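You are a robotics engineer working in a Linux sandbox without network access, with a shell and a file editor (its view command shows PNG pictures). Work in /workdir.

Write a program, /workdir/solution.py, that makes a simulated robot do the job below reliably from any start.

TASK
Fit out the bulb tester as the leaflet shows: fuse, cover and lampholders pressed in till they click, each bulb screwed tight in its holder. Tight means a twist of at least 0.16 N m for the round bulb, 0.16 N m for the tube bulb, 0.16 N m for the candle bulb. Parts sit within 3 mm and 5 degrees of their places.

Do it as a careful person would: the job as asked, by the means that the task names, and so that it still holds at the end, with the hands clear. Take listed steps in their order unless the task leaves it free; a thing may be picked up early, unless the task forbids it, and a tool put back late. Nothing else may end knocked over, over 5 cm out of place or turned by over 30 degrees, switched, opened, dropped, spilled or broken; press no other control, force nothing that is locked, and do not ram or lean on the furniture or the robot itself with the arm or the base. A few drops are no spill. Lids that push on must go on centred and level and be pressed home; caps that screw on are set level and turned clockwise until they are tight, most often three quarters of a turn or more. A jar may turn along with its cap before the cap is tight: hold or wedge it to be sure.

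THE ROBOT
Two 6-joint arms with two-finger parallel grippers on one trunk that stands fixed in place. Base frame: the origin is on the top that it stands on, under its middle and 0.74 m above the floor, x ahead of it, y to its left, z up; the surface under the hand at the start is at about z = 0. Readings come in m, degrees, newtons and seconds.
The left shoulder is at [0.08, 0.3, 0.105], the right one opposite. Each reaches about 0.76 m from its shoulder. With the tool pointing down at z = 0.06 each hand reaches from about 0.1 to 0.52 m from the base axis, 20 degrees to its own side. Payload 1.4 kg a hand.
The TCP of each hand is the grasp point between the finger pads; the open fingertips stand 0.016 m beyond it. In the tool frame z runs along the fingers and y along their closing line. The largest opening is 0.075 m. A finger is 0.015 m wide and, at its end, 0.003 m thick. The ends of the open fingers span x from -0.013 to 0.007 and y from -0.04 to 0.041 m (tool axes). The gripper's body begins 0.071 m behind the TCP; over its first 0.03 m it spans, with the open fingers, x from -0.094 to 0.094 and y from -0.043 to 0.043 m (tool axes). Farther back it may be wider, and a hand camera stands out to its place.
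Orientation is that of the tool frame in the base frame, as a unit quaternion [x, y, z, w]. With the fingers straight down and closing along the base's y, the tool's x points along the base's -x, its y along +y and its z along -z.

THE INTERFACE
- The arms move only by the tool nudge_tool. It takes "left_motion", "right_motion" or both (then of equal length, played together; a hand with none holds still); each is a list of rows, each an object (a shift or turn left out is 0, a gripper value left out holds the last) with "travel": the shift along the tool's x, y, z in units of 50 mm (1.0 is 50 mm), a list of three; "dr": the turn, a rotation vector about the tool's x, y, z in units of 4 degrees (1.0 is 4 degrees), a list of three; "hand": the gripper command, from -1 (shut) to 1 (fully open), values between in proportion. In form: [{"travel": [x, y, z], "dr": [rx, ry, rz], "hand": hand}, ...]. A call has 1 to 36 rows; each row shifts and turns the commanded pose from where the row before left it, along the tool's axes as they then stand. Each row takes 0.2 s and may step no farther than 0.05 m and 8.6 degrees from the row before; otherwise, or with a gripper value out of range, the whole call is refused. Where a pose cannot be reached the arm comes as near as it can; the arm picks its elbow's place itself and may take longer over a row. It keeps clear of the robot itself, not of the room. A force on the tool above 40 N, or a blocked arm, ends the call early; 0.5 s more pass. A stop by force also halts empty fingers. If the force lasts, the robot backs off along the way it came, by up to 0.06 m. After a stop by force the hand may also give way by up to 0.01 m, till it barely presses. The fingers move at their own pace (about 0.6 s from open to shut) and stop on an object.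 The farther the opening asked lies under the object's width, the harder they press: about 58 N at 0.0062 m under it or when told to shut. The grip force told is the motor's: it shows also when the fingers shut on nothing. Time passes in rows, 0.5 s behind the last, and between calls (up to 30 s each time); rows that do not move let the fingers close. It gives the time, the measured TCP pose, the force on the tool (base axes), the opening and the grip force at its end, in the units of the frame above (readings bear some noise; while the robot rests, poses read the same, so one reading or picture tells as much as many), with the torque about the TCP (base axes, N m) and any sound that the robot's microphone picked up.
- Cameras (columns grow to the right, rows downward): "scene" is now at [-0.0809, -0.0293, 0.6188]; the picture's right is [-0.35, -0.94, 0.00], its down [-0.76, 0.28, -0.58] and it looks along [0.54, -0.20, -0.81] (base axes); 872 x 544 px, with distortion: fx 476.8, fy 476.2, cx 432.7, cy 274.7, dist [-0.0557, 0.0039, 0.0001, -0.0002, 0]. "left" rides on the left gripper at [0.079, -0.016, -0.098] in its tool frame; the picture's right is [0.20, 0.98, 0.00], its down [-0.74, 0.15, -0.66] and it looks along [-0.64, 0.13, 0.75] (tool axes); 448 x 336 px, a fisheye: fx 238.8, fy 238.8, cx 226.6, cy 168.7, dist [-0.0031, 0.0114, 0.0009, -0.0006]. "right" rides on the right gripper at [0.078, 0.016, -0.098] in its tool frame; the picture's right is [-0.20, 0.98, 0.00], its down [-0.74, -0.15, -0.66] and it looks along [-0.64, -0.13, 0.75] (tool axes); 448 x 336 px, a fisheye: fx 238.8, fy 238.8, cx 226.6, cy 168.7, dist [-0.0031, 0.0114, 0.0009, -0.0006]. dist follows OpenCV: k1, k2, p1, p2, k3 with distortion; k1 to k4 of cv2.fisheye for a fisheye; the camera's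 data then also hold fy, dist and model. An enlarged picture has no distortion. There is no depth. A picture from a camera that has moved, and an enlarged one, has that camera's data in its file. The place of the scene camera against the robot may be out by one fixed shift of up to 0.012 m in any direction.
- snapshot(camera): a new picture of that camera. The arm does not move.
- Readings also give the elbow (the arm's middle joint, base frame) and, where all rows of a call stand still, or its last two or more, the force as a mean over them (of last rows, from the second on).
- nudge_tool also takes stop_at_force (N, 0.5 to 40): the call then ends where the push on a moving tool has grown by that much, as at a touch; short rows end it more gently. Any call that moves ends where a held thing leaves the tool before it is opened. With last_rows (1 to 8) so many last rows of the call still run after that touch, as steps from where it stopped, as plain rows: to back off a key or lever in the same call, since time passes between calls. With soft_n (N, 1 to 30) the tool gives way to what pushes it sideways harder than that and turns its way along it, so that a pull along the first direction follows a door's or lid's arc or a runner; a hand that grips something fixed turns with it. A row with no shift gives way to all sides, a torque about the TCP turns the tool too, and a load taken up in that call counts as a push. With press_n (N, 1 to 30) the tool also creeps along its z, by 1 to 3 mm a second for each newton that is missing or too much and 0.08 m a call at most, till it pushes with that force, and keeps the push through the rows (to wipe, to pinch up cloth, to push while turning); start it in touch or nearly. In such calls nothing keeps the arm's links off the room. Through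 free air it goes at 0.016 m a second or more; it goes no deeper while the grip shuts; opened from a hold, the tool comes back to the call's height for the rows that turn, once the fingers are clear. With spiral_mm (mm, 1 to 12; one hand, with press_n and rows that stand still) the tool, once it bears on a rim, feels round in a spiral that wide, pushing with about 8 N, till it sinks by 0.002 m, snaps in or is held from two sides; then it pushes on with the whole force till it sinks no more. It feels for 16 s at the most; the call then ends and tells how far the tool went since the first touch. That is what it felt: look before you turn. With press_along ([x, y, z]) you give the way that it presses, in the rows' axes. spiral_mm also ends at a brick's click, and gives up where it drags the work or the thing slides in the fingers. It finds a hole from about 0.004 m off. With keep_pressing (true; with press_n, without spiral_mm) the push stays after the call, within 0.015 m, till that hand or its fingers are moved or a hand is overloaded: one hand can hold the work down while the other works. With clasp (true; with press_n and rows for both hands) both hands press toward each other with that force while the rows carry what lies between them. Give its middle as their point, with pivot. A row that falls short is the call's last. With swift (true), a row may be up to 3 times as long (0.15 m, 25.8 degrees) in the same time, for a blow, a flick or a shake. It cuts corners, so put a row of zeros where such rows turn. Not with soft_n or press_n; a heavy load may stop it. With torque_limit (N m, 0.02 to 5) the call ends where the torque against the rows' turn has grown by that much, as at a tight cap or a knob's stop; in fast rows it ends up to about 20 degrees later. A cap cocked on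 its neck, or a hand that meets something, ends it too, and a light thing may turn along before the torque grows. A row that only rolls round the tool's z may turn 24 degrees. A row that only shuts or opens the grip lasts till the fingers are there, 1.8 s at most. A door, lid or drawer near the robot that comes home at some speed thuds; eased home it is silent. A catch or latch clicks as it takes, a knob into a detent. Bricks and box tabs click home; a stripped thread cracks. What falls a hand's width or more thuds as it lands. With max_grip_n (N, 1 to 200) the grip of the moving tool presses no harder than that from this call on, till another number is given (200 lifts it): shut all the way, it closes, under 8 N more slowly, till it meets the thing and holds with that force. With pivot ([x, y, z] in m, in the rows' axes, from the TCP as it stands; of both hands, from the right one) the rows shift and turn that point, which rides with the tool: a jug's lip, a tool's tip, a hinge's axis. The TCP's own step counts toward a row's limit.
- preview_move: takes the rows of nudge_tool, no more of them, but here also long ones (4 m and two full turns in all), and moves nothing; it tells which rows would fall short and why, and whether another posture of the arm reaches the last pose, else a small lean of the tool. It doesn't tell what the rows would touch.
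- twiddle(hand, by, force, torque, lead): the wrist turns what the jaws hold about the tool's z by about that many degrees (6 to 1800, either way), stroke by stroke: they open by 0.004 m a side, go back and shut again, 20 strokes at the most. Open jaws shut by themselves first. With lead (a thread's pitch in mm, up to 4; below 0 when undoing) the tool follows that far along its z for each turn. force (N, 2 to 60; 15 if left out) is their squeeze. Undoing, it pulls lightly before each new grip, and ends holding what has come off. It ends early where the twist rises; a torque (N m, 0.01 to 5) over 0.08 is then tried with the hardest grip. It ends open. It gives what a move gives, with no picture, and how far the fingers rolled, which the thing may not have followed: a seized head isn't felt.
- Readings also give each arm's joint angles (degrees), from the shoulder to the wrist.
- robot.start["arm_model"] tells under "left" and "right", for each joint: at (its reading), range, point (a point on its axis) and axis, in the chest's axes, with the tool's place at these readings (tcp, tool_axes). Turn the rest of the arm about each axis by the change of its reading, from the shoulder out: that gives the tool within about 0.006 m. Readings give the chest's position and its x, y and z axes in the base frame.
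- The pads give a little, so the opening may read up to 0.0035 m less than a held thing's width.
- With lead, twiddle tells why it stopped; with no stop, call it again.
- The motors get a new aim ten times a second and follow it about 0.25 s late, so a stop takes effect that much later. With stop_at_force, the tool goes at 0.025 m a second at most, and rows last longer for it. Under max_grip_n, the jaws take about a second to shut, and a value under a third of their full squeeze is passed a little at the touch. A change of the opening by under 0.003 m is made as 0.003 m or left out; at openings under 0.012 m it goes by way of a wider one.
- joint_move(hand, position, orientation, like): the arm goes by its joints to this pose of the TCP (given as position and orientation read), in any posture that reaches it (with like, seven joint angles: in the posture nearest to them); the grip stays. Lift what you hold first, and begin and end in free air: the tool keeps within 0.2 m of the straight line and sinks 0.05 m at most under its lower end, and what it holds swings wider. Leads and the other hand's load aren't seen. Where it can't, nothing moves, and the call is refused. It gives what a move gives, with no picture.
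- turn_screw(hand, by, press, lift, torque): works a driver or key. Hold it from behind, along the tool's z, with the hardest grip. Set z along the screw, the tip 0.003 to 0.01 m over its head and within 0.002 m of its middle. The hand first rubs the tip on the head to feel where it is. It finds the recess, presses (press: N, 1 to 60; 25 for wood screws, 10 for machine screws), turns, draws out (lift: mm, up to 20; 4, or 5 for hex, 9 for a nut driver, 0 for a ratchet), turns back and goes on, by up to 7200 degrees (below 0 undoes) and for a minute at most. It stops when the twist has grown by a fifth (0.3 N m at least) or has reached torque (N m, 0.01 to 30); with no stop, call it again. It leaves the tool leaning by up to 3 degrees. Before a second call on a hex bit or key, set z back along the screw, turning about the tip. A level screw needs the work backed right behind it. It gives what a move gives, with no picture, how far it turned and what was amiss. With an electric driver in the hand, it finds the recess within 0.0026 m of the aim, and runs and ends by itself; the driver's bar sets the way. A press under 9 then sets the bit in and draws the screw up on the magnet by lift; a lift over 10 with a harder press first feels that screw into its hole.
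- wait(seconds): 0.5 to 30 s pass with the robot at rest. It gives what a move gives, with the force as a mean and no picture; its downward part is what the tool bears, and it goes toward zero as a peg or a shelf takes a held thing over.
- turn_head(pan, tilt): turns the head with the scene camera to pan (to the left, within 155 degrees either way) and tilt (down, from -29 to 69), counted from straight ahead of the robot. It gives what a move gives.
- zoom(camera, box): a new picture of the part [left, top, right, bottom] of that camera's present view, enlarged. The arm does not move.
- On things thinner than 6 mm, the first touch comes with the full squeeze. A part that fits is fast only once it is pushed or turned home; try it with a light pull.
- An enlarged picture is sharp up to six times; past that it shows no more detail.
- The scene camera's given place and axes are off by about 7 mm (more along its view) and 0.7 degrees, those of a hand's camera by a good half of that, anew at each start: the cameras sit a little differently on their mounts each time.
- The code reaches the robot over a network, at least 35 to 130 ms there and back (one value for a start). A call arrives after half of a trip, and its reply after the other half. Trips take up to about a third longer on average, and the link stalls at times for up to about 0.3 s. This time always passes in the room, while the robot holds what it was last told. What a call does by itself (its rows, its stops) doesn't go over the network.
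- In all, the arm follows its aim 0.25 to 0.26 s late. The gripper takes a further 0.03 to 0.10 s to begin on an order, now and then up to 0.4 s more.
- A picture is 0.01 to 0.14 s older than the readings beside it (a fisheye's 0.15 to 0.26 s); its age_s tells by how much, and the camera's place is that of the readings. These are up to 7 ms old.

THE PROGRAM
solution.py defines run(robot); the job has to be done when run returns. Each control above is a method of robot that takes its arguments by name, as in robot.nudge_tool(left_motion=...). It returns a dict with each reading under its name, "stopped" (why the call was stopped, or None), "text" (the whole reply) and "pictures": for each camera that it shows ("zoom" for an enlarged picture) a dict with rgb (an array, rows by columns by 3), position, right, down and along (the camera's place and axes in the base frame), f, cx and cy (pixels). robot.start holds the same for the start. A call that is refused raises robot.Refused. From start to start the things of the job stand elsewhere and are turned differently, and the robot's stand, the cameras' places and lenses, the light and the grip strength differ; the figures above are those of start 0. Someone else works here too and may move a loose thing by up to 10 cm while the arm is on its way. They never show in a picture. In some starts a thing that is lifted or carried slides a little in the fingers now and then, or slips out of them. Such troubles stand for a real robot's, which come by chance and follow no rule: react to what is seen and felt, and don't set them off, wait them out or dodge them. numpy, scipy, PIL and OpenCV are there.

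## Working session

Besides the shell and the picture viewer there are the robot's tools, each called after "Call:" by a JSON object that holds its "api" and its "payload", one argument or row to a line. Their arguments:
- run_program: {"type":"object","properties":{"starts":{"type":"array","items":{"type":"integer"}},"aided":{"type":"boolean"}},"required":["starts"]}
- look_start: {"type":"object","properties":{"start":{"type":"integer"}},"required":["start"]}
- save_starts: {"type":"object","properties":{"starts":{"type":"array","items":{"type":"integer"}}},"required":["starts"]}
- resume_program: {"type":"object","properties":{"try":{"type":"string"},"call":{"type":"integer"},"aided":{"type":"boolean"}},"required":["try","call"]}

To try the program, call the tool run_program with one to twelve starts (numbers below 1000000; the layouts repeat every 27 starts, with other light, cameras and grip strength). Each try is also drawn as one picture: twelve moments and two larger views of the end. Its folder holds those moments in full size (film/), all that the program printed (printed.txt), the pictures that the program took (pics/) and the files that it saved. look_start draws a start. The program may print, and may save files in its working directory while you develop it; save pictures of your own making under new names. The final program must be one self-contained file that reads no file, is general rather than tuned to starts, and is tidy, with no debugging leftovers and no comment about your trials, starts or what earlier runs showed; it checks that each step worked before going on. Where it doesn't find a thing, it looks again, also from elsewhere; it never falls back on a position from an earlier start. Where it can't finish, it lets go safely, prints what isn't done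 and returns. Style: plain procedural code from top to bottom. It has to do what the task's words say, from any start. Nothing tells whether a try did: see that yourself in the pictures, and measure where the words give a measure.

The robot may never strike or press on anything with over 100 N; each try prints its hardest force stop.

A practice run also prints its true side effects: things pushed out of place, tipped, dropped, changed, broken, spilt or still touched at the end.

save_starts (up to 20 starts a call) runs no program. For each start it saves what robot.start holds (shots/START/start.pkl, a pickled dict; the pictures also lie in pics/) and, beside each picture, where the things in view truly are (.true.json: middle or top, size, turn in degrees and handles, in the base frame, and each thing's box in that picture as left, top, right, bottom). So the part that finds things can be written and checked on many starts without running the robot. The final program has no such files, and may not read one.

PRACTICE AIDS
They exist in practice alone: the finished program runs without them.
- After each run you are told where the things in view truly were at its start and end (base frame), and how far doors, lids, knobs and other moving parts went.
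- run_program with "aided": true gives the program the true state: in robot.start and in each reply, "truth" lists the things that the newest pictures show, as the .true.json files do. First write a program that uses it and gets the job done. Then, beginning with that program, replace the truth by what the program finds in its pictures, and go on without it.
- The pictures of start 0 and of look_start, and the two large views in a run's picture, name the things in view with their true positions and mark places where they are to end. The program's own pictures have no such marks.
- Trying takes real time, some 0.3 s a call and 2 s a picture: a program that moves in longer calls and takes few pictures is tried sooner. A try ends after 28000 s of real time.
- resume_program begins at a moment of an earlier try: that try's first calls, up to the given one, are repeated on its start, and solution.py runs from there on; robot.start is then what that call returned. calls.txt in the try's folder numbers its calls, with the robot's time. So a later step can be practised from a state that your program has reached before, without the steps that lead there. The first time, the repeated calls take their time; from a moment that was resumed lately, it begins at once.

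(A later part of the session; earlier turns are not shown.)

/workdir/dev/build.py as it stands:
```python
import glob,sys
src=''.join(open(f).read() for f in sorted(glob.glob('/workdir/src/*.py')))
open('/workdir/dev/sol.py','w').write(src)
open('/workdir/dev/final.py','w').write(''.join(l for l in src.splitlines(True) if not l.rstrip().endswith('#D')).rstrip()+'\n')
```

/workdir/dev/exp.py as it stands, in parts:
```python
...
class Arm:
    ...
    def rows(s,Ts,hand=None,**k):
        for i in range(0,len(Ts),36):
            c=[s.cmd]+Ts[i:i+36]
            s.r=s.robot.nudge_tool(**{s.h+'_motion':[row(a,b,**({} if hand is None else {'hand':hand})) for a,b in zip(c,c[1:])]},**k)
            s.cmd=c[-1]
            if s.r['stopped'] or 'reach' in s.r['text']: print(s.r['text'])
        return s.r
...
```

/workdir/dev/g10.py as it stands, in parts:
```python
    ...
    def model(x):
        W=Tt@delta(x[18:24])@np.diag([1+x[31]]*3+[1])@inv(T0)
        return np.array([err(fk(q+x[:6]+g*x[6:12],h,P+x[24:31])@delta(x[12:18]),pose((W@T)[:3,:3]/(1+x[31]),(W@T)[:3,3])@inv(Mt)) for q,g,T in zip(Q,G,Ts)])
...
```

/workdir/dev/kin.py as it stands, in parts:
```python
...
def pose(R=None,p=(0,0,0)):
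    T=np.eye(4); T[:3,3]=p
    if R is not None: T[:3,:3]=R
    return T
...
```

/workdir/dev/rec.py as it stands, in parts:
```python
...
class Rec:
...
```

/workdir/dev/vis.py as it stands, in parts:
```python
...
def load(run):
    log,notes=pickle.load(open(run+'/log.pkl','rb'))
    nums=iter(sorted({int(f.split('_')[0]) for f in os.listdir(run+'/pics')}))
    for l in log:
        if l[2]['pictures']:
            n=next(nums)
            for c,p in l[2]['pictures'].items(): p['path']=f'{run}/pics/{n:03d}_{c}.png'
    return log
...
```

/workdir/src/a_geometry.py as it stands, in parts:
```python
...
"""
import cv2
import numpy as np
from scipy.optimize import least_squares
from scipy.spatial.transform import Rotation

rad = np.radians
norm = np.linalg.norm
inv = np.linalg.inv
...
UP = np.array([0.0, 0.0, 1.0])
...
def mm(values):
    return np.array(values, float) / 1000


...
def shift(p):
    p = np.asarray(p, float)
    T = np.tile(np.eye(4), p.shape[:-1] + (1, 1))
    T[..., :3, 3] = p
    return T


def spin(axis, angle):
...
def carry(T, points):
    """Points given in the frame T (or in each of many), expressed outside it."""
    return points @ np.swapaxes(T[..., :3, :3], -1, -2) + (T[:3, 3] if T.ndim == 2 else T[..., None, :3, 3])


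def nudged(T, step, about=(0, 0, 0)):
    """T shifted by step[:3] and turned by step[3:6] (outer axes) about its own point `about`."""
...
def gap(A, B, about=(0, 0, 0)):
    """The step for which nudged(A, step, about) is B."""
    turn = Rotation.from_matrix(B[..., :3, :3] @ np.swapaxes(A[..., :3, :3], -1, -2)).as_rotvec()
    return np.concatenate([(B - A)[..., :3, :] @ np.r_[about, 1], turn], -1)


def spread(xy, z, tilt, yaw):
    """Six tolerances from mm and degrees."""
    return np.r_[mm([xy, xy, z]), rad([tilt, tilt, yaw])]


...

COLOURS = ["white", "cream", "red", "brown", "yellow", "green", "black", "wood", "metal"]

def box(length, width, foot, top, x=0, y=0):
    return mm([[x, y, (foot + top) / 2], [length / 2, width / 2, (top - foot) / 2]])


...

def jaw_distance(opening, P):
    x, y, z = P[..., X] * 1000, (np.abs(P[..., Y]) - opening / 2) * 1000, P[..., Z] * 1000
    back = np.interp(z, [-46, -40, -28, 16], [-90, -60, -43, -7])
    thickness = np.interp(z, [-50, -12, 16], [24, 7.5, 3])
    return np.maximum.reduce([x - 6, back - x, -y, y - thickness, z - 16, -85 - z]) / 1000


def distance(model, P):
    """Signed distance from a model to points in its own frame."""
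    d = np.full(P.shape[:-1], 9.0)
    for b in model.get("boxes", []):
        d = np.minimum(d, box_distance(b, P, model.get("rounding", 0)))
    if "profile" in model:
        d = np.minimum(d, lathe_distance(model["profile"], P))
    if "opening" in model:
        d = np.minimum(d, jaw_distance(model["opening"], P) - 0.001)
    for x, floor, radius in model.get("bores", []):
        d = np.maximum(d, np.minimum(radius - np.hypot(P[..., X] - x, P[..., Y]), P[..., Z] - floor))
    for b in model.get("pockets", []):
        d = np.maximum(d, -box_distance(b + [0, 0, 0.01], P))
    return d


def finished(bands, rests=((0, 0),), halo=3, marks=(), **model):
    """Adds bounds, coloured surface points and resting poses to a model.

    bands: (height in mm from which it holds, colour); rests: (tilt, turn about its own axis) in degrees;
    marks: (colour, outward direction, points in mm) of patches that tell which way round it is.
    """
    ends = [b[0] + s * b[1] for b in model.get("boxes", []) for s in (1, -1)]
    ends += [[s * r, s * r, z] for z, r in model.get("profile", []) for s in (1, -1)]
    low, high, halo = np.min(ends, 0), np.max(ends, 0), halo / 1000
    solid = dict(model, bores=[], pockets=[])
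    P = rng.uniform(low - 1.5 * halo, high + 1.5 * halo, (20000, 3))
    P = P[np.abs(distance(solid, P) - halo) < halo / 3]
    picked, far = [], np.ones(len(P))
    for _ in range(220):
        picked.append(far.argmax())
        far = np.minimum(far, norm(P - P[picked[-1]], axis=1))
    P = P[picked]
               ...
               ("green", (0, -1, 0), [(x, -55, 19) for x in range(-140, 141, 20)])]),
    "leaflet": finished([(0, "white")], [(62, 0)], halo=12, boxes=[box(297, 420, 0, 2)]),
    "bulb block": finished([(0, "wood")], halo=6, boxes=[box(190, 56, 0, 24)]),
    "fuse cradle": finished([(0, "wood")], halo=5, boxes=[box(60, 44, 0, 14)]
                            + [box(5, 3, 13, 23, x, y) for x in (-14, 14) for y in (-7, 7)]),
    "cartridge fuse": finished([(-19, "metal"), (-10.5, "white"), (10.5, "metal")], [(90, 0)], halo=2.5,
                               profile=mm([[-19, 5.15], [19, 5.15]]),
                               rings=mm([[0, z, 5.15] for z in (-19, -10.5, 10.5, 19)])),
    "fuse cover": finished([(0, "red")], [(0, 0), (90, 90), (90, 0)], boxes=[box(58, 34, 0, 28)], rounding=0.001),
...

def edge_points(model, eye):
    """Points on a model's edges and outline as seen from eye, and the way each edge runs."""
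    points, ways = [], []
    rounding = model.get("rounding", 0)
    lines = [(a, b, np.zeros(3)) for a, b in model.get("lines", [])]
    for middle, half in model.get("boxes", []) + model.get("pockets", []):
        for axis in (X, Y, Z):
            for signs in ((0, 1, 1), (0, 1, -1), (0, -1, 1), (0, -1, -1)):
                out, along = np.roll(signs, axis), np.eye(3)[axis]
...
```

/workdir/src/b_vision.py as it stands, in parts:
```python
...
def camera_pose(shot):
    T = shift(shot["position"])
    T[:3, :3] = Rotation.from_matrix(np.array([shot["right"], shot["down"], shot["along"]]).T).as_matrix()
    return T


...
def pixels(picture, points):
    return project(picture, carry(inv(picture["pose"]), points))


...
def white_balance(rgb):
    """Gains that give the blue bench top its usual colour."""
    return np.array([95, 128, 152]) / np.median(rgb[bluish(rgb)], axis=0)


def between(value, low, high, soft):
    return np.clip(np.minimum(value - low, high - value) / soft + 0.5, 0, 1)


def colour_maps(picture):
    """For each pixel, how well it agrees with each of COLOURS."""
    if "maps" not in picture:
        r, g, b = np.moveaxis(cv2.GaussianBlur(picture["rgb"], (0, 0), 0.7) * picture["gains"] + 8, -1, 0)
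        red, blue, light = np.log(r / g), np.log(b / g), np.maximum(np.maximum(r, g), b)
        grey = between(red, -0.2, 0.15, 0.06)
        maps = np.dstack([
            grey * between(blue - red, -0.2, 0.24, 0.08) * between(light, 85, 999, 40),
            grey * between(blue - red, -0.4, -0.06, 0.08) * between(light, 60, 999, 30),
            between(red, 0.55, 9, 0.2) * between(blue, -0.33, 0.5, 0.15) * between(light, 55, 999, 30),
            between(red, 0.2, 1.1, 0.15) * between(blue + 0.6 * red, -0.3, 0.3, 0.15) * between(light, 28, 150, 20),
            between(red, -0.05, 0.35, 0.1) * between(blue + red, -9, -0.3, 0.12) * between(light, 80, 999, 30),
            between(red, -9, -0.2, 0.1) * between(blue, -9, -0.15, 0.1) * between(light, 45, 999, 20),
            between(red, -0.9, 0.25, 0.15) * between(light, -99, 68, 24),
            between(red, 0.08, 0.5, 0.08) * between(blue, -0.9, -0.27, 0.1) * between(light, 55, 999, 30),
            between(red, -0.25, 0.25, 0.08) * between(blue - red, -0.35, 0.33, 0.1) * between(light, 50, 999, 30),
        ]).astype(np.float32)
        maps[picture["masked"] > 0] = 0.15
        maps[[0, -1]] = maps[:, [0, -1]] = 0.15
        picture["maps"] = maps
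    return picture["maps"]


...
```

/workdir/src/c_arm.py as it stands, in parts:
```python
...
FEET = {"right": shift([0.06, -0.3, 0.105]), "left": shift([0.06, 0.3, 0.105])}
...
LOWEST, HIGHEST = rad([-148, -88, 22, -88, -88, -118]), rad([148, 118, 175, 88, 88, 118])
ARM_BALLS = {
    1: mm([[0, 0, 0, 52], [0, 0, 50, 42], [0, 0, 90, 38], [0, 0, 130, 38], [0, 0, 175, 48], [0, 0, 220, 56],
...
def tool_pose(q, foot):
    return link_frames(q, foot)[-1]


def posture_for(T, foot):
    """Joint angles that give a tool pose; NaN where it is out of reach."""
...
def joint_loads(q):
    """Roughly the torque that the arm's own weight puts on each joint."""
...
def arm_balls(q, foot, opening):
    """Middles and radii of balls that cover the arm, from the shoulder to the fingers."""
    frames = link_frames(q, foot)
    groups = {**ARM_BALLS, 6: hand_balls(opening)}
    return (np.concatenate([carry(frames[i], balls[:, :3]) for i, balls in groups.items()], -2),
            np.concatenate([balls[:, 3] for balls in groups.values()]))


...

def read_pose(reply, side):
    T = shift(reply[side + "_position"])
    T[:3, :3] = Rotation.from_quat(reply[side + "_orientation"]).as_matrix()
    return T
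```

View /workdir/start0/pics/000_scene.png

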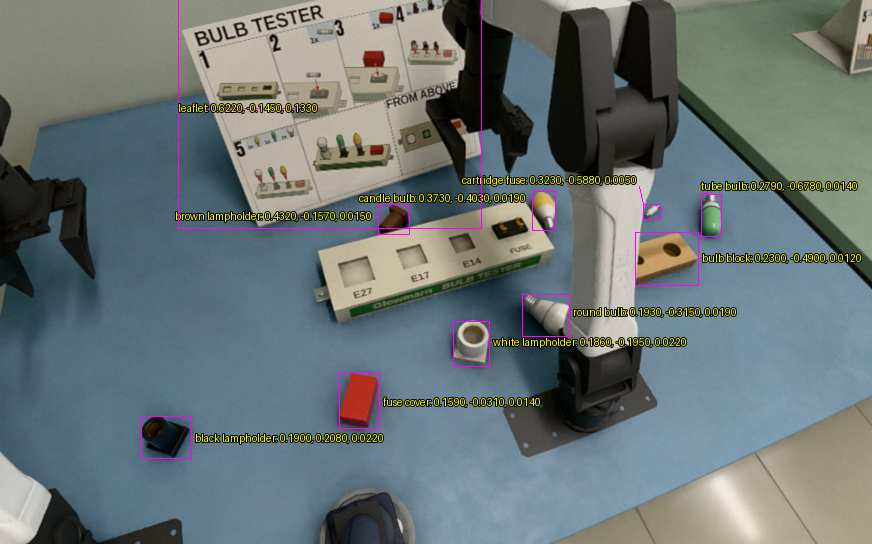

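```bash
cd /workdir; cat solution.py; cat dev/rec.py; cat dev/exp.py; cat dev/tile.py; cat dev/g10.py | head -70; cat shots/2/pics/000_scene.true.json | head -c 1500
```

```text
import sys,os; sys.path.insert(0,'/workdir/dev')
from exp import *
def run(robot):
    robot=Rec(robot)
    try: main(robot)
    finally: robot.save()
def main(robot):
    A=Arm(robot,'right');B=Arm(robot,'left')
    for a in (A,B):
        q=ik(a.cmd,a.h);a.jnt(np.r_[q[0],rad([-35,135,70,0,0])])
    B.jnt(rad([80,-35,135,70,0,0]))
    robot.turn_head(pan=-25,tilt=58)
    for q in ([-100,-35,135,70,0,0],[-140,20,90,60,0,0]):
        A.jnt(rad(q));r=robot.snapshot(camera='scene');c=r['pictures']['scene']
    for t in r['truth']:
        if t['name']!='leaflet': zoomat(robot,c,t['centre'],80 if 'block' in t['name'] else 55)
import pickle, time, copy, numpy as np
class Rec:
    def __init__(s,robot):
        s.r=robot; s.start=robot.start; s.Refused=robot.Refused; s.log=[]; s.npic=0; s.notes=[]
        s.log.append(('start',{},s.strip(robot.start),0))
    def strip(s,r):
        o={k:v for k,v in r.items() if k!='pictures'}
        o['pictures']={c:dict({k:v for k,v in p.items() if k!='rgb'},file=f'{len(s.log):03d}_{c}.png') for c,p in r.get('pictures',{}).items()}
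        for c,p in r.get('pictures',{}).items(): p['file']=f'{len(s.log):03d}_{c}.png'
        if o['pictures']: s.npic+=1
        return o
    def __getattr__(s,n):
        def f(**k):
            t=time.time()
            try: r=getattr(s.r,n)(**k)
            except s.Refused as e:
                s.log.append((n,k,{'text':'REFUSED '+str(e),'pictures':{}},time.time()-t)); raise
            s.log.append((n,k,s.strip(r),time.time()-t)); return r
        return f
    def save(s): pickle.dump((s.log,s.notes),open('log.pkl','wb'))
from kin import *
from rec import Rec
np.set_printoptions(precision=2,suppress=True,linewidth=200)
class Arm:
    def __init__(s,robot,h): s.robot=robot;s.h=h;s.cmd=read(robot.start,h);s.r=robot.start
    def rows(s,Ts,hand=None,**k):
        for i in range(0,len(Ts),36):
            c=[s.cmd]+Ts[i:i+36]
            s.r=s.robot.nudge_tool(**{s.h+'_motion':[row(a,b,**({} if hand is None else {'hand':hand})) for a,b in zip(c,c[1:])]},**k)
            s.cmd=c[-1]
            if s.r['stopped'] or 'reach' in s.r['text']: print(s.r['text'])
        return s.r
    def lin(s,T,n=None,**k):
        e=err(s.cmd,T); n=n or int(max(np.linalg.norm(e[:3])/25,np.linalg.norm(e[3:])/6))+1
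        return s.rows([pose(rot(rad(e[3:])*i/n)@s.cmd[:3,:3],s.cmd[:3,3]+e[:3]/1000*i/n) for i in range(1,n+1)],**k)
    def jnt(s,q,**k):
        q0=ik(s.cmd,s.h); n=int(np.abs(q-q0).sum()/rad(6)+abs(q-q0)[:3].max()/rad(8))+1
        return s.rows([fk(q0+(q-q0)*i/n,s.h) for i in range(1,n+1)],**k)
def proj(c,P):
    d=np.asarray(P)-c['position'];x,y,z=d@c['right'],d@c['down'],d@c['along']
    if c.get('model')=='fisheye':
        r=np.hypot(x,y);t=np.arctan2(r,z);return np.array([c['cx']+c['f']*t*x/r,c['cy']+c['f']*t*y/r])
    x,y=x/z,y/z;r2=x*x+y*y;k=c.get('dist',[0,0]);s=1+k[0]*r2+k[1]*r2*r2
    return np.array([c['cx']+c['f']*x*s,c['cy']+c['f']*y*s])
def back(c,u,z=0):
    d=np.array(c['right'])*(u[0]-c['cx'])/c['f']+np.array(c['down'])*(u[1]-c['cy'])/c['f']+c['along']
    return c['position']+d*(z-c['position'][2])/d[2]
def zoomat(robot,c,P,w,cam='scene'):
    u=proj(c,P);W,H=(872,544) if cam=='scene' else (448,336);h=w*H/W if cam=='scene' else w
    u=np.clip(u,[w,h],[W-w,H-h])
    return robot.zoom(camera=cam,box=[int(u[0]-w),int(u[1]-h),int(u[0]+w),int(u[1]+h)])
import sys, cv2, numpy as np
def tile(ims,cols,w=None,labels=None):
    if w: ims=[cv2.resize(i,(w,int(round(i.shape[0]*w/i.shape[1]))),interpolation=cv2.INTER_AREA) for i in ims]
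    H=max(i.shape[0] for i in ims);W=max(i.shape[1] for i in ims)
    rows=(len(ims)+cols-1)//cols
    o=np.zeros((rows*H,cols*W,3),np.uint8)
    for k,i in enumerate(ims):
        i=i.copy()
        if labels: cv2.putText(i,labels[k],(4,14),0,0.45,(0,255,255),1)
        o[k//cols*H:k//cols*H+i.shape[0],k%cols*W:k%cols*W+i.shape[1]]=i
    return o
if __name__=='__main__':
    cols=int(sys.argv[1]);w=int(sys.argv[2]);fs=sys.argv[3:]
    cv2.imwrite('/workdir/view/t.jpg',tile([cv2.imread(f) for f in fs],cols,w or None,[f.split('/')[-1][:-4] for f in fs]))
exec(open('g4.py').read().split('def test')[0])
Mt=pose(None,[.00483,.00383,-.00829])@M;T0=pose(Rz(rad(-45)),[.389,-.198,0]);Tt=pose(Rz(rad(-45)),[.385,-.1853,.0005])
def test(name,sig):
    sig=np.concatenate(sig)+1e-9
    def model(x):
        W=Tt@delta(x[18:24])@np.diag([1+x[31]]*3+[1])@inv(T0)
        return np.array([err(fk(q+x[:6]+g*x[6:12],h,P+x[24:31])@delta(x[12:18]),pose((W@T)[:3,:3]/(1+x[31]),(W@T)[:3,3])@inv(Mt)) for q,g,T in zip(Q,G,Ts)])
    r=least_squares(lambda x:np.r_[(model(x*sig)*[1,1,1,3,3,3]).ravel()*2,x],sig*0,loss='soft_l1');x=r.x*sig;e=model(x)
    print(name,'med',np.median(abs(e),0)*1.48,r.cost);print('  off',np.degrees(x[:12]),'\n  mount',x[12:18]*1000,'W',x[18:24]*1000,'links',x[24:]*1000)
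o=lambda v,n:np.ones(n)*v
test('off',[o(.05,6),o(0,6),o(.0005,3),o(.005,3),o(.0005,3),o(0,2),[.005],o(0,8)])
test('+g',[o(.05,6),o(.01,6),o(.0005,3),o(.005,3),o(.0005,3),o(0,2),[.005],o(0,8)])
test('+g+tilt',[o(.05,6),o(.01,6),o(.0005,3),o(.005,3),o(.0005,3),o(0.01,2),[.005],o(0,8)])
test('+g+xy',[o(.05,6),o(.01,6),o(.0005,3),o(.005,3),o(.005,3),o(0,2),[.005],o(0,8)])
test('+g+scale',[o(.05,6),o(.01,6),o(.0005,3),o(.005,3),o(.0005,3),o(0,2),[.005],o(0,7),[.01]])
test('+g+links',[o(.05,6),o(.01,6),o(.0005,3),o(.005,3),o(.0005,3),o(0,2),[.005],o(0.002,7),[.01]])
{"time_s": 0.0, "things": [{"name": "white lampholder", "centre": [0.296, 0.077, 0.022], "size": [0.044, 0.044, 0.044], "yaw": -129.0, "tilt": 0, "foot_top_z": [0.0, 0.044], "box": [297, 167, 337, 212]}, {"name": "round bulb", "centre": [0.164, -0.235, 0.019], "size": [0.047, 0.047, 0.08], "yaw": -160.0, "tilt": 79, "foot_top_z": [-0.016, 0.055], "box": [526, 200, 565, 254]}, {"name": "black lampholder", "centre": [0.201, 0.109, 0.022], "size": [0.037, 0.037, 0.044], "yaw": 10.0, "tilt": 0, "foot_top_z": [0.0, 0.044], "box": [283, 232, 319, 270]}, {"name": "tube bulb", "centre": [0.24, -0.197, 0.014], "size": [0.029, 0.029, 0.092], "yaw": -120.0, "tilt": 90, "foot_top_z": [-0.004, 0.032], "box": [490, 161, 518, 216]}, {"name": "brown lampholder", "centre": [0.108, 0.045, 0.015], "size": [0.031, 0.031, 0.044], "yaw": -94.0, "tilt": 94, "foot_top_z": [-0.002, 0.032], "box": [336, 290, 373, 319]}, {"name": "candle bulb", "centre": [0.457, -0.559, 0.017], "size": [0.037, 0.037, 0.099], "yaw": -74.0, "tilt": 82, "foot_top_z": [-0.012, 0.046]}, {"name": "cartridge fuse", "centre": [0.342, -0.291, 0.005], "size": [0.038, 0.01, 0.01], "yaw": -23.0, "tilt": 0, "foot_top_z": [0.0, 0.01], "box": [536, 118, 545, 141]}, {"name":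 "fuse cover", "centre": [0.35, -0.008, 0.014], "size": [0.058, 0.034, 0.028], "yaw": -5.0, "tilt": 0, "foot_top_z": [0.0, 0.028], "box": [353, 130, 379, 173]}, {"name": "fuse cradle", "centre": [0.495, -0.325, 0.012], "size": [0.06, 0.044, 0.023], "yaw": -45.0, "t
```

```bash
cd /workdir; export OMP_NUM_THREADS=1; python3 -c "
import json,glob,pickle,numpy as np
for s in range(27):
    if s==16: continue
    L=None
    for f in glob.glob(f'shots/{s}/pics/*.true.json'):
        for t in json.load(open(f))['things']:
            if t['name']=='leaflet': L=t
    st=pickle.load(open(f'shots/{s}/start.pkl','rb'))
    if L: print(s,L['centre'][:2],L['yaw'],'bearing %.0f'%np.degrees(np.arctan2(L['centre'][1],L['centre'][0])),np.round(st['left_position'],2),np.round(st['right_position'],2),st['head pan, tilt'])
    else: print(s,None)
print(L)
"; ls runs/008_start2/pics | head -30; python3 dev/tile.py 2 800 runs/008_start2/pics/*_scene.png runs/008_start9/pics/*_scene.png
```

```text
0 [0.622, -0.145] -83.0 bearing -13 [0.4  0.3  0.11] [ 0.4  -0.3   0.12] [-20.3, 54.5]
1 [0.507, 0.065] -51.0 bearing 7 [0.4  0.3  0.11] [ 0.2  -0.52  0.12] [-19.9, 60.4]
2 [0.562, 0.085] -57.0 bearing 9 [0.31 0.3  0.13] [ 0.4  -0.3   0.12] [-12.2, 68.5]
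3 [0.547, -0.031] -43.0 bearing -3 [0.4  0.3  0.11] [ 0.4  -0.3   0.12] [-5.3, 60.6]
4 [0.54, 0.203] -52.0 bearing 21 [0.39 0.22 0.13] [ 0.4  -0.3   0.12] [2.4, 57.5]
5 [0.651, -0.276] -73.0 bearing -23 [0.4  0.3  0.11] [ 0.4  -0.3   0.12] [-26.7, 62.3]
6 [0.467, 0.079] -41.0 bearing 10 [0.4  0.3  0.11] [ 0.4  -0.3   0.12] [-22.2, 54.2]
7 [0.53, 0.082] -59.0 bearing 9 [0.31 0.3  0.13] [ 0.19 -0.53  0.12] [-25.7, 59.6]
8 [0.608, -0.019] -50.0 bearing -2 [0.39 0.3  0.12] [ 0.4  -0.3   0.12] [-24.6, 54.2]
9 [0.528, -0.406] -90.0 bearing -38 [0.4  0.3  0.11] [ 0.4  -0.3   0.12] [-21.9, 50.9]
10 [0.644, -0.015] -53.0 bearing -1 [0.4  0.3  0.11] [ 0.4  -0.3   0.12] [-14.8, 57.1]
11 [0.488, 0.139] -63.0 bearing 16 [0.38 0.41 0.12] [ 0.4  -0.3   0.12] [-9.7, 50.8]
12 [0.402, 0.154] 13.0 bearing 21 [0.4  0.3  0.11] [ 0.4  -0.3   0.12] [-36.2, 54.3]
13 [0.668, -0.015] -57.0 bearing -1 [0.4  0.3  0.11] [ 0.4  -0.3   0.12] [-39.5, 53.0]
14 [0.636, -0.1] -29.0 bearing -9 [0.4  0.3  0.11] [ 0.4  -0.3   0.12] [-42.4, 54.2]
15 [0.698, 0.056] -48.0 bearing 5 [0.39 0.3  0.11] [ 0.4  -0.29  0.12] [-10.8, 54.7]
17 [0.641, 0.051] -52.0 bearing 5 [0.4  0.3  0.11] [ 0.4  -0.3   0.12] [-14.1, 62.2]
18 [0.551, 0.131] -32.0 bearing 13 [0.29 0.38 0.13] [ 0.4  -0.3   0.12] [-5.2, 58.9]
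19 [0.577, -0.028] -35.0 bearing -3 [0.39 0.3  0.12] [ 0.4  -0.3   0.12] [-7.6, 56.9]
20 [0.514, 0.136] -60.0 bearing 15 [0.31 0.3  0.13] [ 0.4  -0.3   0.12] [2.8, 62.0]
21 [0.675, -0.009] -55.0 bearing -1 [0.4  0.3  0.11] [ 0.4  -0.3   0.12] [-27.2, 56.6]
22 [0.54, 0.069] -55.0 bearing 7 [0.31 0.3  0.13] [ 0.4  -0.3   0.12] [-40.3, 56.3]
23 [0.574, 0.025] -41.0 bearing 2 [0.4  0.3  0.11] [ 0.4  -0.3   0.12] [-9.3, 62.9]
24 [0.594, 0.013] -32.0 bearing 1 [0.4  0.3  0.12] [ 0.39 -0.3   0.13] [-16.6, 59.2]
25 [0.564, 0.027] -66.0 bearing 3 [0.4  0.3  0.11] [ 0.18 -0.53  0.12] [-26.4, 50.3]
26 [0.575, 0.122] -48.0 bearing 12 [0.31 0.3  0.12] [ 0.4  -0.3   0.12] [-11.5, 55.9]
{'name': 'leaflet', 'centre': [0.575, 0.122, 0.133], 'size': [0.42, 0.193, 0.265], 'yaw': -48.0, 'tilt': 0, 'foot_top_z': [0.0, 0.265], 'box': [-12, 120, 225, 410]}
000_left.json
000_left.png
000_right.json
000_right.png
000_scene.json
000_scene.png
009_scene.json
009_scene.png
012_scene.json
012_scene.png
013_zoom.json
013_zoom.png
014_zoom.json
014_zoom.png
015_zoom.json
015_zoom.png
016_zoom.json
016_zoom.png
017_zoom.json
017_zoom.png
018_zoom.json
018_zoom.png
019_zoom.json
019_zoom.png
020_zoom.json
020_zoom.png
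```

View /workdir/view/t.jpg

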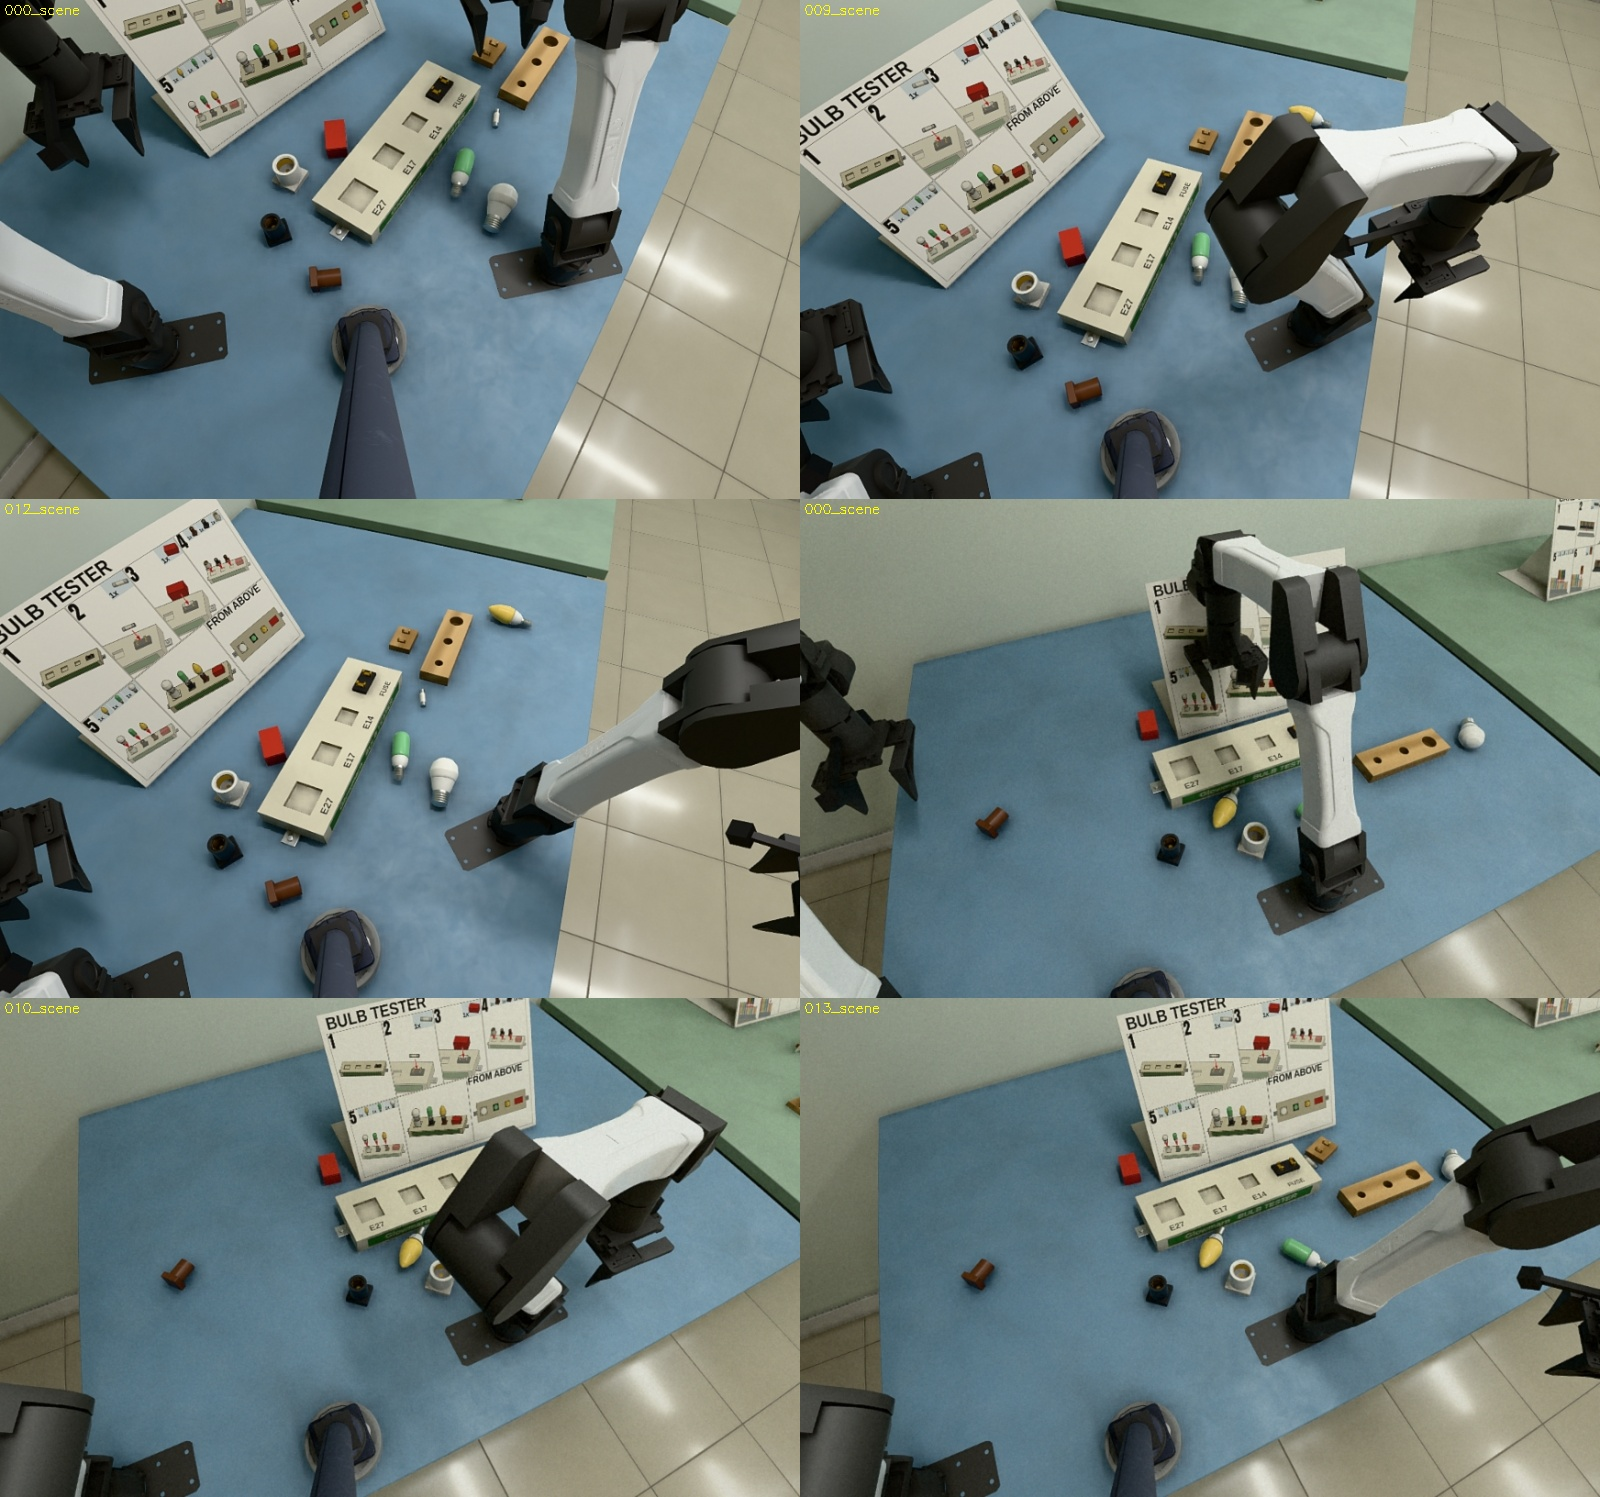

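```bash
cd /workdir; export OMP_NUM_THREADS=1; cat dev/vis.py | grep -n "def load" -A22; python3 - <<'E'
import pickle
log,notes=pickle.load(open('runs/007_start10/log.pkl','rb'))
for n,k,r,t in log[:40]:
    if n=='nudge_tool': print(r['text']); print({a:b for a,b in r.items() if a not in('text','truth')}); break
for n,k,r,t in log:
    if n=='zoom' and k['camera']=='right': print(k,r['text'][:600],r['pictures'],list(r)); break
print(log[0][2]['pictures'])
E
```

```text
8:def load(run):
9-    log,notes=pickle.load(open(run+'/log.pkl','rb'))
10-    nums=iter(sorted({int(f.split('_')[0]) for f in os.listdir(run+'/pics')}))
11-    for l in log:
12-        if l[2]['pictures']:
13-            n=next(nums)
14-            for c,p in l[2]['pictures'].items(): p['path']=f'{run}/pics/{n:03d}_{c}.png'
15-    return log
16-def pic(p):
17-    if isinstance(p,str): p=dict(json.load(open(p[:-4]+'.json')),path=p)
18-    return camera(dict(p,rgb=cv2.imread(p['path'])[:,:,::-1].copy()))
19-def project(c,P):
20-    x,y,z=P[...,0],P[...,1],P[...,2];k=c.get('dist',np.zeros(5))
21-    if c.get('model')=='fisheye':
22-        r=np.hypot(x,y)+1e-12;t=np.arctan2(r,z);s=t*np.polyval([k[3],k[2],k[1],k[0],1],t*t)/r;u,v=x*s,y*s
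23-    else:
24-        z=np.maximum(z,1e-3);x,y=x/z,y/z;q=x*x+y*y;s=1+q*(k[0]+q*k[1])
25-        u,v=x*s+2*k[2]*x*y+k[3]*(q+2*x*x),y*s+k[2]*(q+2*y*y)+2*k[3]*x*y
26-    return np.stack([c['cx']+c['f']*u,c['cy']+c.get('fy',c['f'])*v],-1)
27-def box(x,y,z0,z1,lx,ly): return np.array([[x,y,(z0+z1)/2],[lx/2,ly/2,(z1-z0)/2]])/1000
28-def boxd(b,P):
29-    d=np.abs(P-b[0])-b[1]; return np.linalg.norm(np.maximum(d,0),axis=-1)+np.minimum(d.max(-1),0)
30-def dist(S,P):
time_s: 6.2
left_position: [0.3994, 0.2958, 0.1134]
left_orientation: [0.0, 1.0, -0.004, -0.006]
left_force: [0.4, -0.9, 0.1]
left_wrist_torque: [-0.02, 0.01, -0.01]
left_gripper_width: 0.075
left_finger_force: 0.0
left_joint angles: [0.5, 25.7, 0.0, 75.8, 79.3, 89.6, 0.4]
left_elbow: [0.194, 0.2991, 0.3431]
right_position: [0.2075, -0.5543, 0.1409]
right_orientation: [0.499, 0.862, -0.042, 0.074]
right_force: [1.4, -1.2, 0.4]
right_wrist_torque: [0.05, 0.02, 0.0]
right_gripper_width: 0.075
right_finger_force: 0.0
right_joint angles: [-59.9, 5.4, 0.0, 94.4, 70.4, 90.0, 0.3]
right_elbow: [0.0819, -0.3388, 0.3679]
right joints allow a turn about the tool's z of: [120.0, -120.0]
chest position: [0.0, 0.0, 0.1049]
chest axes: [[1.0, 0.0, 0.0], [0.0, 1.0, 0.0], [0.0, 0.0, 1.0]]
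head pan, tilt: [-14.8, 57.1]
{'stopped': None, 'time_s': 6.2, 'left_position': [0.3994, 0.2958, 0.1134], 'left_orientation': [0.0, 1.0, -0.004, -0.006], 'left_force': [0.4, -0.9, 0.1], 'left_wrist_torque': [-0.02, 0.01, -0.01], 'left_gripper_width': 0.075, 'left_finger_force': 0.0, 'left_joint angles': [0.5, 25.7, 0.0, 75.8, 79.3, 89.6, 0.4], 'left_elbow': [0.194, 0.2991, 0.3431], 'right_position': [0.2075, -0.5543, 0.1409], 'right_orientation': [0.499, 0.862, -0.042, 0.074], 'right_force': [1.4, -1.2, 0.4], 'right_wrist_torque': [0.05, 0.02, 0.0], 'right_gripper_width': 0.075, 'right_finger_force': 0.0, 'right_joint angles': [-59.9, 5.4, 0.0, 94.4, 70.4, 90.0, 0.3], 'right_elbow': [0.0819, -0.3388, 0.3679], "right joints allow a turn about the tool's z of": [120.0, -120.0], 'chest position': [0.0, 0.0, 0.1049], 'chest axes': [[1.0, 0.0, 0.0], [0.0, 1.0, 0.0], [0.0, 0.0, 1.0]], 'head pan, tilt': [-14.8, 57.1], 'pictures': {}}
{'camera': 'right', 'box': [120, 90, 330, 300]} 1.77 times; it has an f, cx and cy of its own {'zoom': {'position': array([ 0.1454, -0.1217,  0.2244]), 'right': array([-0.7464,  0.6643,  0.0409]), 'down': array([0.4412, 0.4477, 0.7777]), 'along': array([ 0.4984,  0.5985, -0.6272]), 'f': 423.2, 'cx': 227.8, 'cy': 161.2, 'age_s': 0.174, 'file': '015_zoom.png'}} ['stopped', 'text', '1.77 times; it has an f, cx and cy of its own', 'truth', 'pictures']
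{'scene': {'position': array([-0.0819, -0.0207,  0.6151]), 'right': array([-0.2561, -0.9666,  0.    ]), 'down': array([-0.8117,  0.2151, -0.5431]), 'along': array([ 0.525 , -0.1391, -0.8397]), 'f': 445.7, 'cx': 432.7, 'cy': 274.7, 'fy': 445.1, 'dist': array([-0.0557,  0.0039,  0.0001, -0.0002,  0.    ]), 'model': 'radial', 'age_s': 0.025, 'file': '000_scene.png'}, 'right': {'position': array([ 0.3215, -0.284 ,  0.2219]), 'right': array([0.1845, 0.9828, 0.0012]), 'down': array([ 0.7651, -0.1444,  0.6276]), 'along': array([ 0.6169, -0.1148, -0.7786]), 'f': 238.8, 'cx': 226.6, 'cy': 168.7, 'fy': 238.8, 'dist': array([-0.0031,  0.0114,  0.0009, -0.0006]), 'model': 'fisheye', 'age_s': 0.19, 'file': '000_right.png'}, 'left': {'position': array([0.3222, 0.28  , 0.213 ]), 'right': array([-0.2042,  0.979 , -0.0029]), 'down': array([0.7471, 0.1578, 0.6457]), 'along': array([ 0.6325,  0.1297, -0.7637]), 'f': 238.8, 'cx': 226.6, 'cy': 168.7, 'fy': 238.8, 'dist': array([-0.0031,  0.0114,  0.0009, -0.0006]), 'model': 'fisheye', 'age_s': 0.172, 'file': '000_left.png'}}
```

```bash
cd /workdir; python3 - <<'E'
import re
s=open('src/a_geometry.py').read()
a=s.index('def jaw_distance');b=s.index('def distance(')
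s=s[:a]+s[b:]
s=s.replace('''    if "opening" in model:
        d = np.minimum(d, jaw_distance(model["opening"], P) - 0.001)
''','''    if "faces" in model:
        d = np.minimum(d, (P @ model["faces"][:, :3].T + model["faces"][:, 3]).max(-1))
''')
s=s.replace('import cv2\n','from types import SimpleNamespace\n\nimport cv2\n').replace('from scipy.spatial.transform','from scipy.spatial import ConvexHull\nfrom scipy.spatial.transform')
s=s.replace('"wood", "metal"]','"wood", "metal", "print", "bench"]')
s=s.replace('''    low, high, halo =''','''    if "corners" in model:
        ends, model["faces"] = model["corners"], ConvexHull(model["corners"]).equations
    low, high, halo =''')
s=s.replace('''    "leaflet": finished([(0, "white")], [(62, 0)], halo=12, boxes=[box(297, 420, 0, 2)]),
''','''    "leaflet": finished(
        [(0, "print")], halo=12,
        corners=mm([[x, y, z] for x in (-210, 210) for y, z in ((-96, 0), (42, 265), (47, 265), (96, 0))]),
        lines=[mm([[x, -96, 2], [x, 42, 265]]) for x in (-210, 210)]
        + [mm([[-210, y, z], [210, y, z]]) for y, z in ((-96, 2), (42, 265))],
        marks=[("bench", UP, [(x, -108, 0) for x in range(-200, 201, 20)])]),
''')
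s=s.replace('''def edge_points(model, eye):''','''def fixtures():
    """The robot's own parts on the bench: the head's mast and the arms' feet."""
    plate = finished([(0, "black")], boxes=[box(72, 200, 0, 4)])
    pillar = finished([(0, "black")], profile=mm([[0, 40], [105, 40]]))
    mast = finished([(0, "black")], halo=6, profile=mm([[0, 36], [330, 36]]))
    mast_foot = finished([(0, "black")], profile=mm([[0, 66], [8, 66], [9, 56], [45, 52]]))
    return ([(mast, spin(Y, rad(-20))), (mast_foot, np.eye(4))]
            + [(model, shift([0.06, y, 0])) for model in (plate, pillar) for y in (-0.3, 0.3)])


def edge_points(model, eye):''')
open('src/a_geometry.py','w').write(s)

s=open('src/b_vision.py').read()
s=s.replace('''        grey = between(red, -0.2, 0.15, 0.06)
''','''        grey = between(red, -0.2, 0.15, 0.06)
        paper = grey * between(blue - red, -0.3, 0.2, 0.08) * between(light, 85, 999, 40)
        paper, lit = (cv2.morphologyEx(m, cv2.MORPH_CLOSE, np.ones((9, 9))) for m in (paper, light))
        ink = cv2.blur(paper * (light < 0.65 * lit), (71, 71))
''')
s=s.replace('''        ]).astype(np.float32)
''','''            paper * between(ink, 0.012, 9, 0.012),
            between(blue - red, 0.25, 9, 0.1) * between(blue, 0, 9, 0.05),
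        ]).astype(np.float32)
''')
open('src/b_vision.py','w').write(s)

s=open('src/c_arm.py').read()
s=re.sub(r'MAST = .*\n','''FINGER_SECTIONS = mm([[[x, y, z] for x in (back, 6) for y in (0, thickness)]
                      for z, back, thickness in ((16, -7, 3), (-12, -30, 7.5), (-28, -43, 14), (-50, -88, 24))])
''',s)
s=s.replace('''def read_pose(''','''def finger_mask(picture, tool, opening):
    mask = np.zeros(picture["rgb"].shape[:2], np.uint8)
    for side in (1, -1):
        uv = pixels(picture, carry(tool, (FINGER_SECTIONS + [0, opening / 2, 0]) * [1, side, 1]))
        for pair in zip(uv, uv[1:]):
            cv2.fillConvexPoly(mask, cv2.convexHull(np.vstack(pair).round().astype(np.int32)), 1)
    return cv2.dilate(mask, np.ones((5, 5)))


def read_pose(''')
s+='''def true_posture(errors, q):
    """The joint angles that the links really have when the motors read q: each has an offset and sags."""
    return q + errors[OFFSETS] + errors[SAGS] * joint_loads(q)


def motor_posture(errors, q):
    read = q
    for _ in range(3):
        read = read + q - true_posture(errors, read)
    return read


def true_foot(arm, errors):
    return nudged(FEET[arm.side], errors[FOOT])


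def true_mount(arm, errors):
    return nudged(arm.told_mount, errors[MOUNT])


def true_tool(arm, errors, read):
    return tool_pose(true_posture(errors, posture_for(read, FEET[arm.side])), true_foot(arm, errors))


'''
s=s.replace('''ARM_BALLS = {''','''OFFSETS, SAGS, FOOT, MOUNT, LENS = (slice(i, i + 6) for i in range(0, 30, 6))
LIKELY_ERRORS = np.r_[rad([0.5, 1, 1, 4, 4, 4]), rad([0.1, 0.15, 0.15, 0.8, 0.8, 0.8]), spread(12, 5, 0.7, 1.5),
                      spread(5, 5, 1, 1), 0.01, 0.006, 0.006]
ARM_BALLS = {''')
open('src/c_arm.py','w').write(s)
E
cat > src/d_motion.py <<'E'
# ---------------------------------------------------------------- moving

class Setback(Exception):
    """A step did not go as planned."""


def new_world(robot):
    """All that the program knows: the arms, the cameras and where the things are."""
    start = robot.start
    arms = [SimpleNamespace(side=side, errors=0 * LIKELY_ERRORS, sightings=[],
                            told_mount=inv(read_pose(start, side)) @ camera_pose(start["pictures"][side]))
            for side in ("right", "left")]
    w = SimpleNamespace(robot=robot, arm=arms[0], idle=arms[1], things={}, fixtures=fixtures(), held=None, grip=None,
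                        views=dict(start["pictures"]), head_fix=np.eye(4),
                        gains={camera: white_balance(shot["rgb"]) for camera, shot in start["pictures"].items()})
    take_readings(w, start)
    return w


def take_readings(w, reply):
    w.reply = reply
    for arm in (w.arm, w.idle):
        arm.read = read_pose(reply, arm.side)
        arm.opening = reply[arm.side + "_gripper_width"]
        arm.foot = true_foot(arm, arm.errors)
        arm.q = true_posture(arm.errors, posture_for(arm.read, FEET[arm.side]))
        arm.tool = tool_pose(arm.q, arm.foot)


def change_arms(w):
    w.arm, w.idle = w.idle, w.arm


def nudge(w, rows, **options):
    for first in range(0, len(rows), 36):
        take_readings(w, w.robot.nudge_tool(**{w.arm.side + "_motion": rows[first:first + 36]}, **options))
        if w.reply["stopped"]:
            break
    return w.reply


def still(count):
    return [{"travel": [0, 0, 0]}] * count


def rows_along(arm, postures, speed):
    """Rows that lead through closely spaced true postures, easing in and out. speed is in m a second."""
    q = motor_posture(arm.errors, np.vstack([arm.q, postures]))
    poses = tool_pose(q, FEET[arm.side])
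    steps = gap(poses[:-1], poses[1:])
    way = np.r_[0, np.cumsum(np.maximum(norm(steps[:, :3], axis=1), 0.3 * norm(steps[:, 3:], axis=1)))]
    count = int(way[-1] / (0.2 * speed)) + 3
    paces = np.minimum(np.minimum(np.arange(count) + 0.5, count - 0.5 - np.arange(count)), 2)
    marks = np.r_[0, np.cumsum(paces)] / paces.sum() * way[-1]
    poses = tool_pose(np.stack([np.interp(marks, way, joint) for joint in q.T], 1), FEET[arm.side])
    return [{"travel": (step[:3] / 0.05).tolist(), "dr": (step[3:] / rad(4)).tolist()}
            for step in gap(np.eye(4), inv(poses[:-1]) @ poses[1:])]


def line_to(arm, T):
    """The postures on the straight way to a true tool pose."""
    postures = posture_for(nudged(arm.tool, np.linspace(0, gap(arm.tool, T), 20)), arm.foot)
    if np.isnan(postures).any():
        raise Setback("out of reach")
    return postures


def travel(w, postures, speed=0.18, rest=2):
    reply = nudge(w, rows_along(w.arm, postures, speed) + still(rest))
    miss = gap(w.arm.tool, tool_pose(postures[-1], w.arm.foot))
    note("travel", np.degrees(w.arm.q), "miss", miss[:3] * 1000, np.degrees(miss[3:]))  #D
    if reply["stopped"] or norm(miss[:3]) > 0.02 or norm(miss[3:]) > rad(6):
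        raise Setback("the arm did not arrive: %s" % reply["stopped"])


def slide(w, T, speed=0.08, rest=2):
    travel(w, line_to(w.arm, T), speed, rest)


def swing(w, degrees):
    travel(w, np.linspace(w.arm.q, rad(degrees), 40))


def set_jaws(w, opening, **options):
    return nudge(w, [{"hand": float(np.clip(opening / 0.0375 - 1, -1, 1))}] + still(3), **options)


E
cat > dev/run.py <<'E'
import sys,os,time,pickle,traceback
os.environ['OMP_NUM_THREADS']='1'
import numpy as np, cv2
import sol
from rec import Rec
np.set_printoptions(precision=2,suppress=True,linewidth=220)
def wrap(main):
    def run(robot):
        R=Rec(robot);f=open('notes.txt','w');t0=time.time();R.t=0
        def note(*a):
            ts=[l[2]['time_s'] for l in R.log[-30:] if 'time_s' in l[2]]
            print(f'[{len(R.log)-1} {ts[-1] if ts else 0:.0f}s r{time.time()-t0:.0f}]',*[f'{x:.3g}' if isinstance(x,(float,np.floating)) else x for x in a],file=f,flush=True)
        os.makedirs('fit',exist_ok=True);cnt=[0]
        def shown(p,label):
            im=p['rgb'][...,::-1].copy()
            cv2.drawContours(im,cv2.findContours(p['masked'],1,1)[0],-1,(255,0,255))
            for u in p.get('drawn',[]):cv2.circle(im,tuple((u*16).astype(int)),10,(0,0,255),-1,16,4)
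            cv2.putText(im,label,(4,im.shape[0]-8),0,0.5,(0,255,255),1);cnt[0]+=1
            cv2.imwrite(f'fit/{len(R.log)-1:03d}_{cnt[0]:03d}_{label.split()[0]}.jpg',im,[1,88])
        sol.note=note;sol.shown=shown
        try: main(R)
        except Exception: note(traceback.format_exc());print(traceback.format_exc()[-700:])
        finally: R.save()
    return run
def save(w,name):
    d={k:v for k,v in vars(w).items() if k not in('robot','fixtures')}
    d['views']={c:{k:v for k,v in p.items() if k not in('maps','screens')} for c,p in d['views'].items()}
    pickle.dump(d,open(f'state_{name}.pkl','wb'));sol.note('SAVED',name)
def restore(robot,path):
    w=sol.SimpleNamespace(**pickle.load(open('/workdir/runs/'+path,'rb')),robot=robot,fixtures=sol.fixtures())
    sol.take_readings(w,robot.wait(seconds=0.5));return w
E
cat > solution.py <<'E'
import sys; sys.path.insert(0,'/workdir/dev')
from run import wrap
from sol import *
def main(robot):
    w=new_world(robot)
    for _ in range(2):
        change_arms(w)
        swing(w,[np.degrees(w.arm.q[0]),-40,130,75,0,0])
    robot.turn_head(pan=-25,tilt=56)
    swing(w,[-140,-40,130,75,0,0]);swing(w,[-140,20,90,60,0,0])
    for pan in (-25,15,-55):
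        robot.turn_head(pan=pan,tilt=56);robot.snapshot(camera='scene')
run=wrap(main)
E
python3 dev/build.py; cd dev; OMP_NUM_THREADS=1 python3 -c "
from sol import *
np.set_printoptions(precision=3,suppress=True)
for q in ([0,-32.3,132.1,70.7,0,0],[0,-35,135,70,0,0],[0,-40,130,75,0,0],[0,-30,120,75,0,0]):
    q=rad(q);P,r=arm_balls(q,FEET['right'],.075);print(tool_pose(q,FEET['right'])[:3,3],P[22],(norm(P[:7]-P[22],axis=1)-r[:7]-r[22]))
"
```

```text
[ 0.187 -0.3    0.101] [ 0.084 -0.283  0.193] [ 0.017 -0.005 -0.002  0.02   0.048  0.081  0.123]
[ 0.179 -0.3    0.094] [ 0.075 -0.283  0.184] [ 0.009 -0.014 -0.009  0.018  0.048  0.083  0.125]
[ 0.175 -0.3    0.124] [ 0.063 -0.283  0.205] [ 0.03   0.004 -0.004  0.011  0.035  0.068  0.109]
[ 0.213 -0.3    0.15 ] [ 0.101 -0.283  0.231] [0.057 0.034 0.025 0.031 0.045 0.071 0.109]
```

```bash
cd /workdir; sed -i 's/-40,130,75/-30,120,75/g' solution.py
```

```text
(no output)
```

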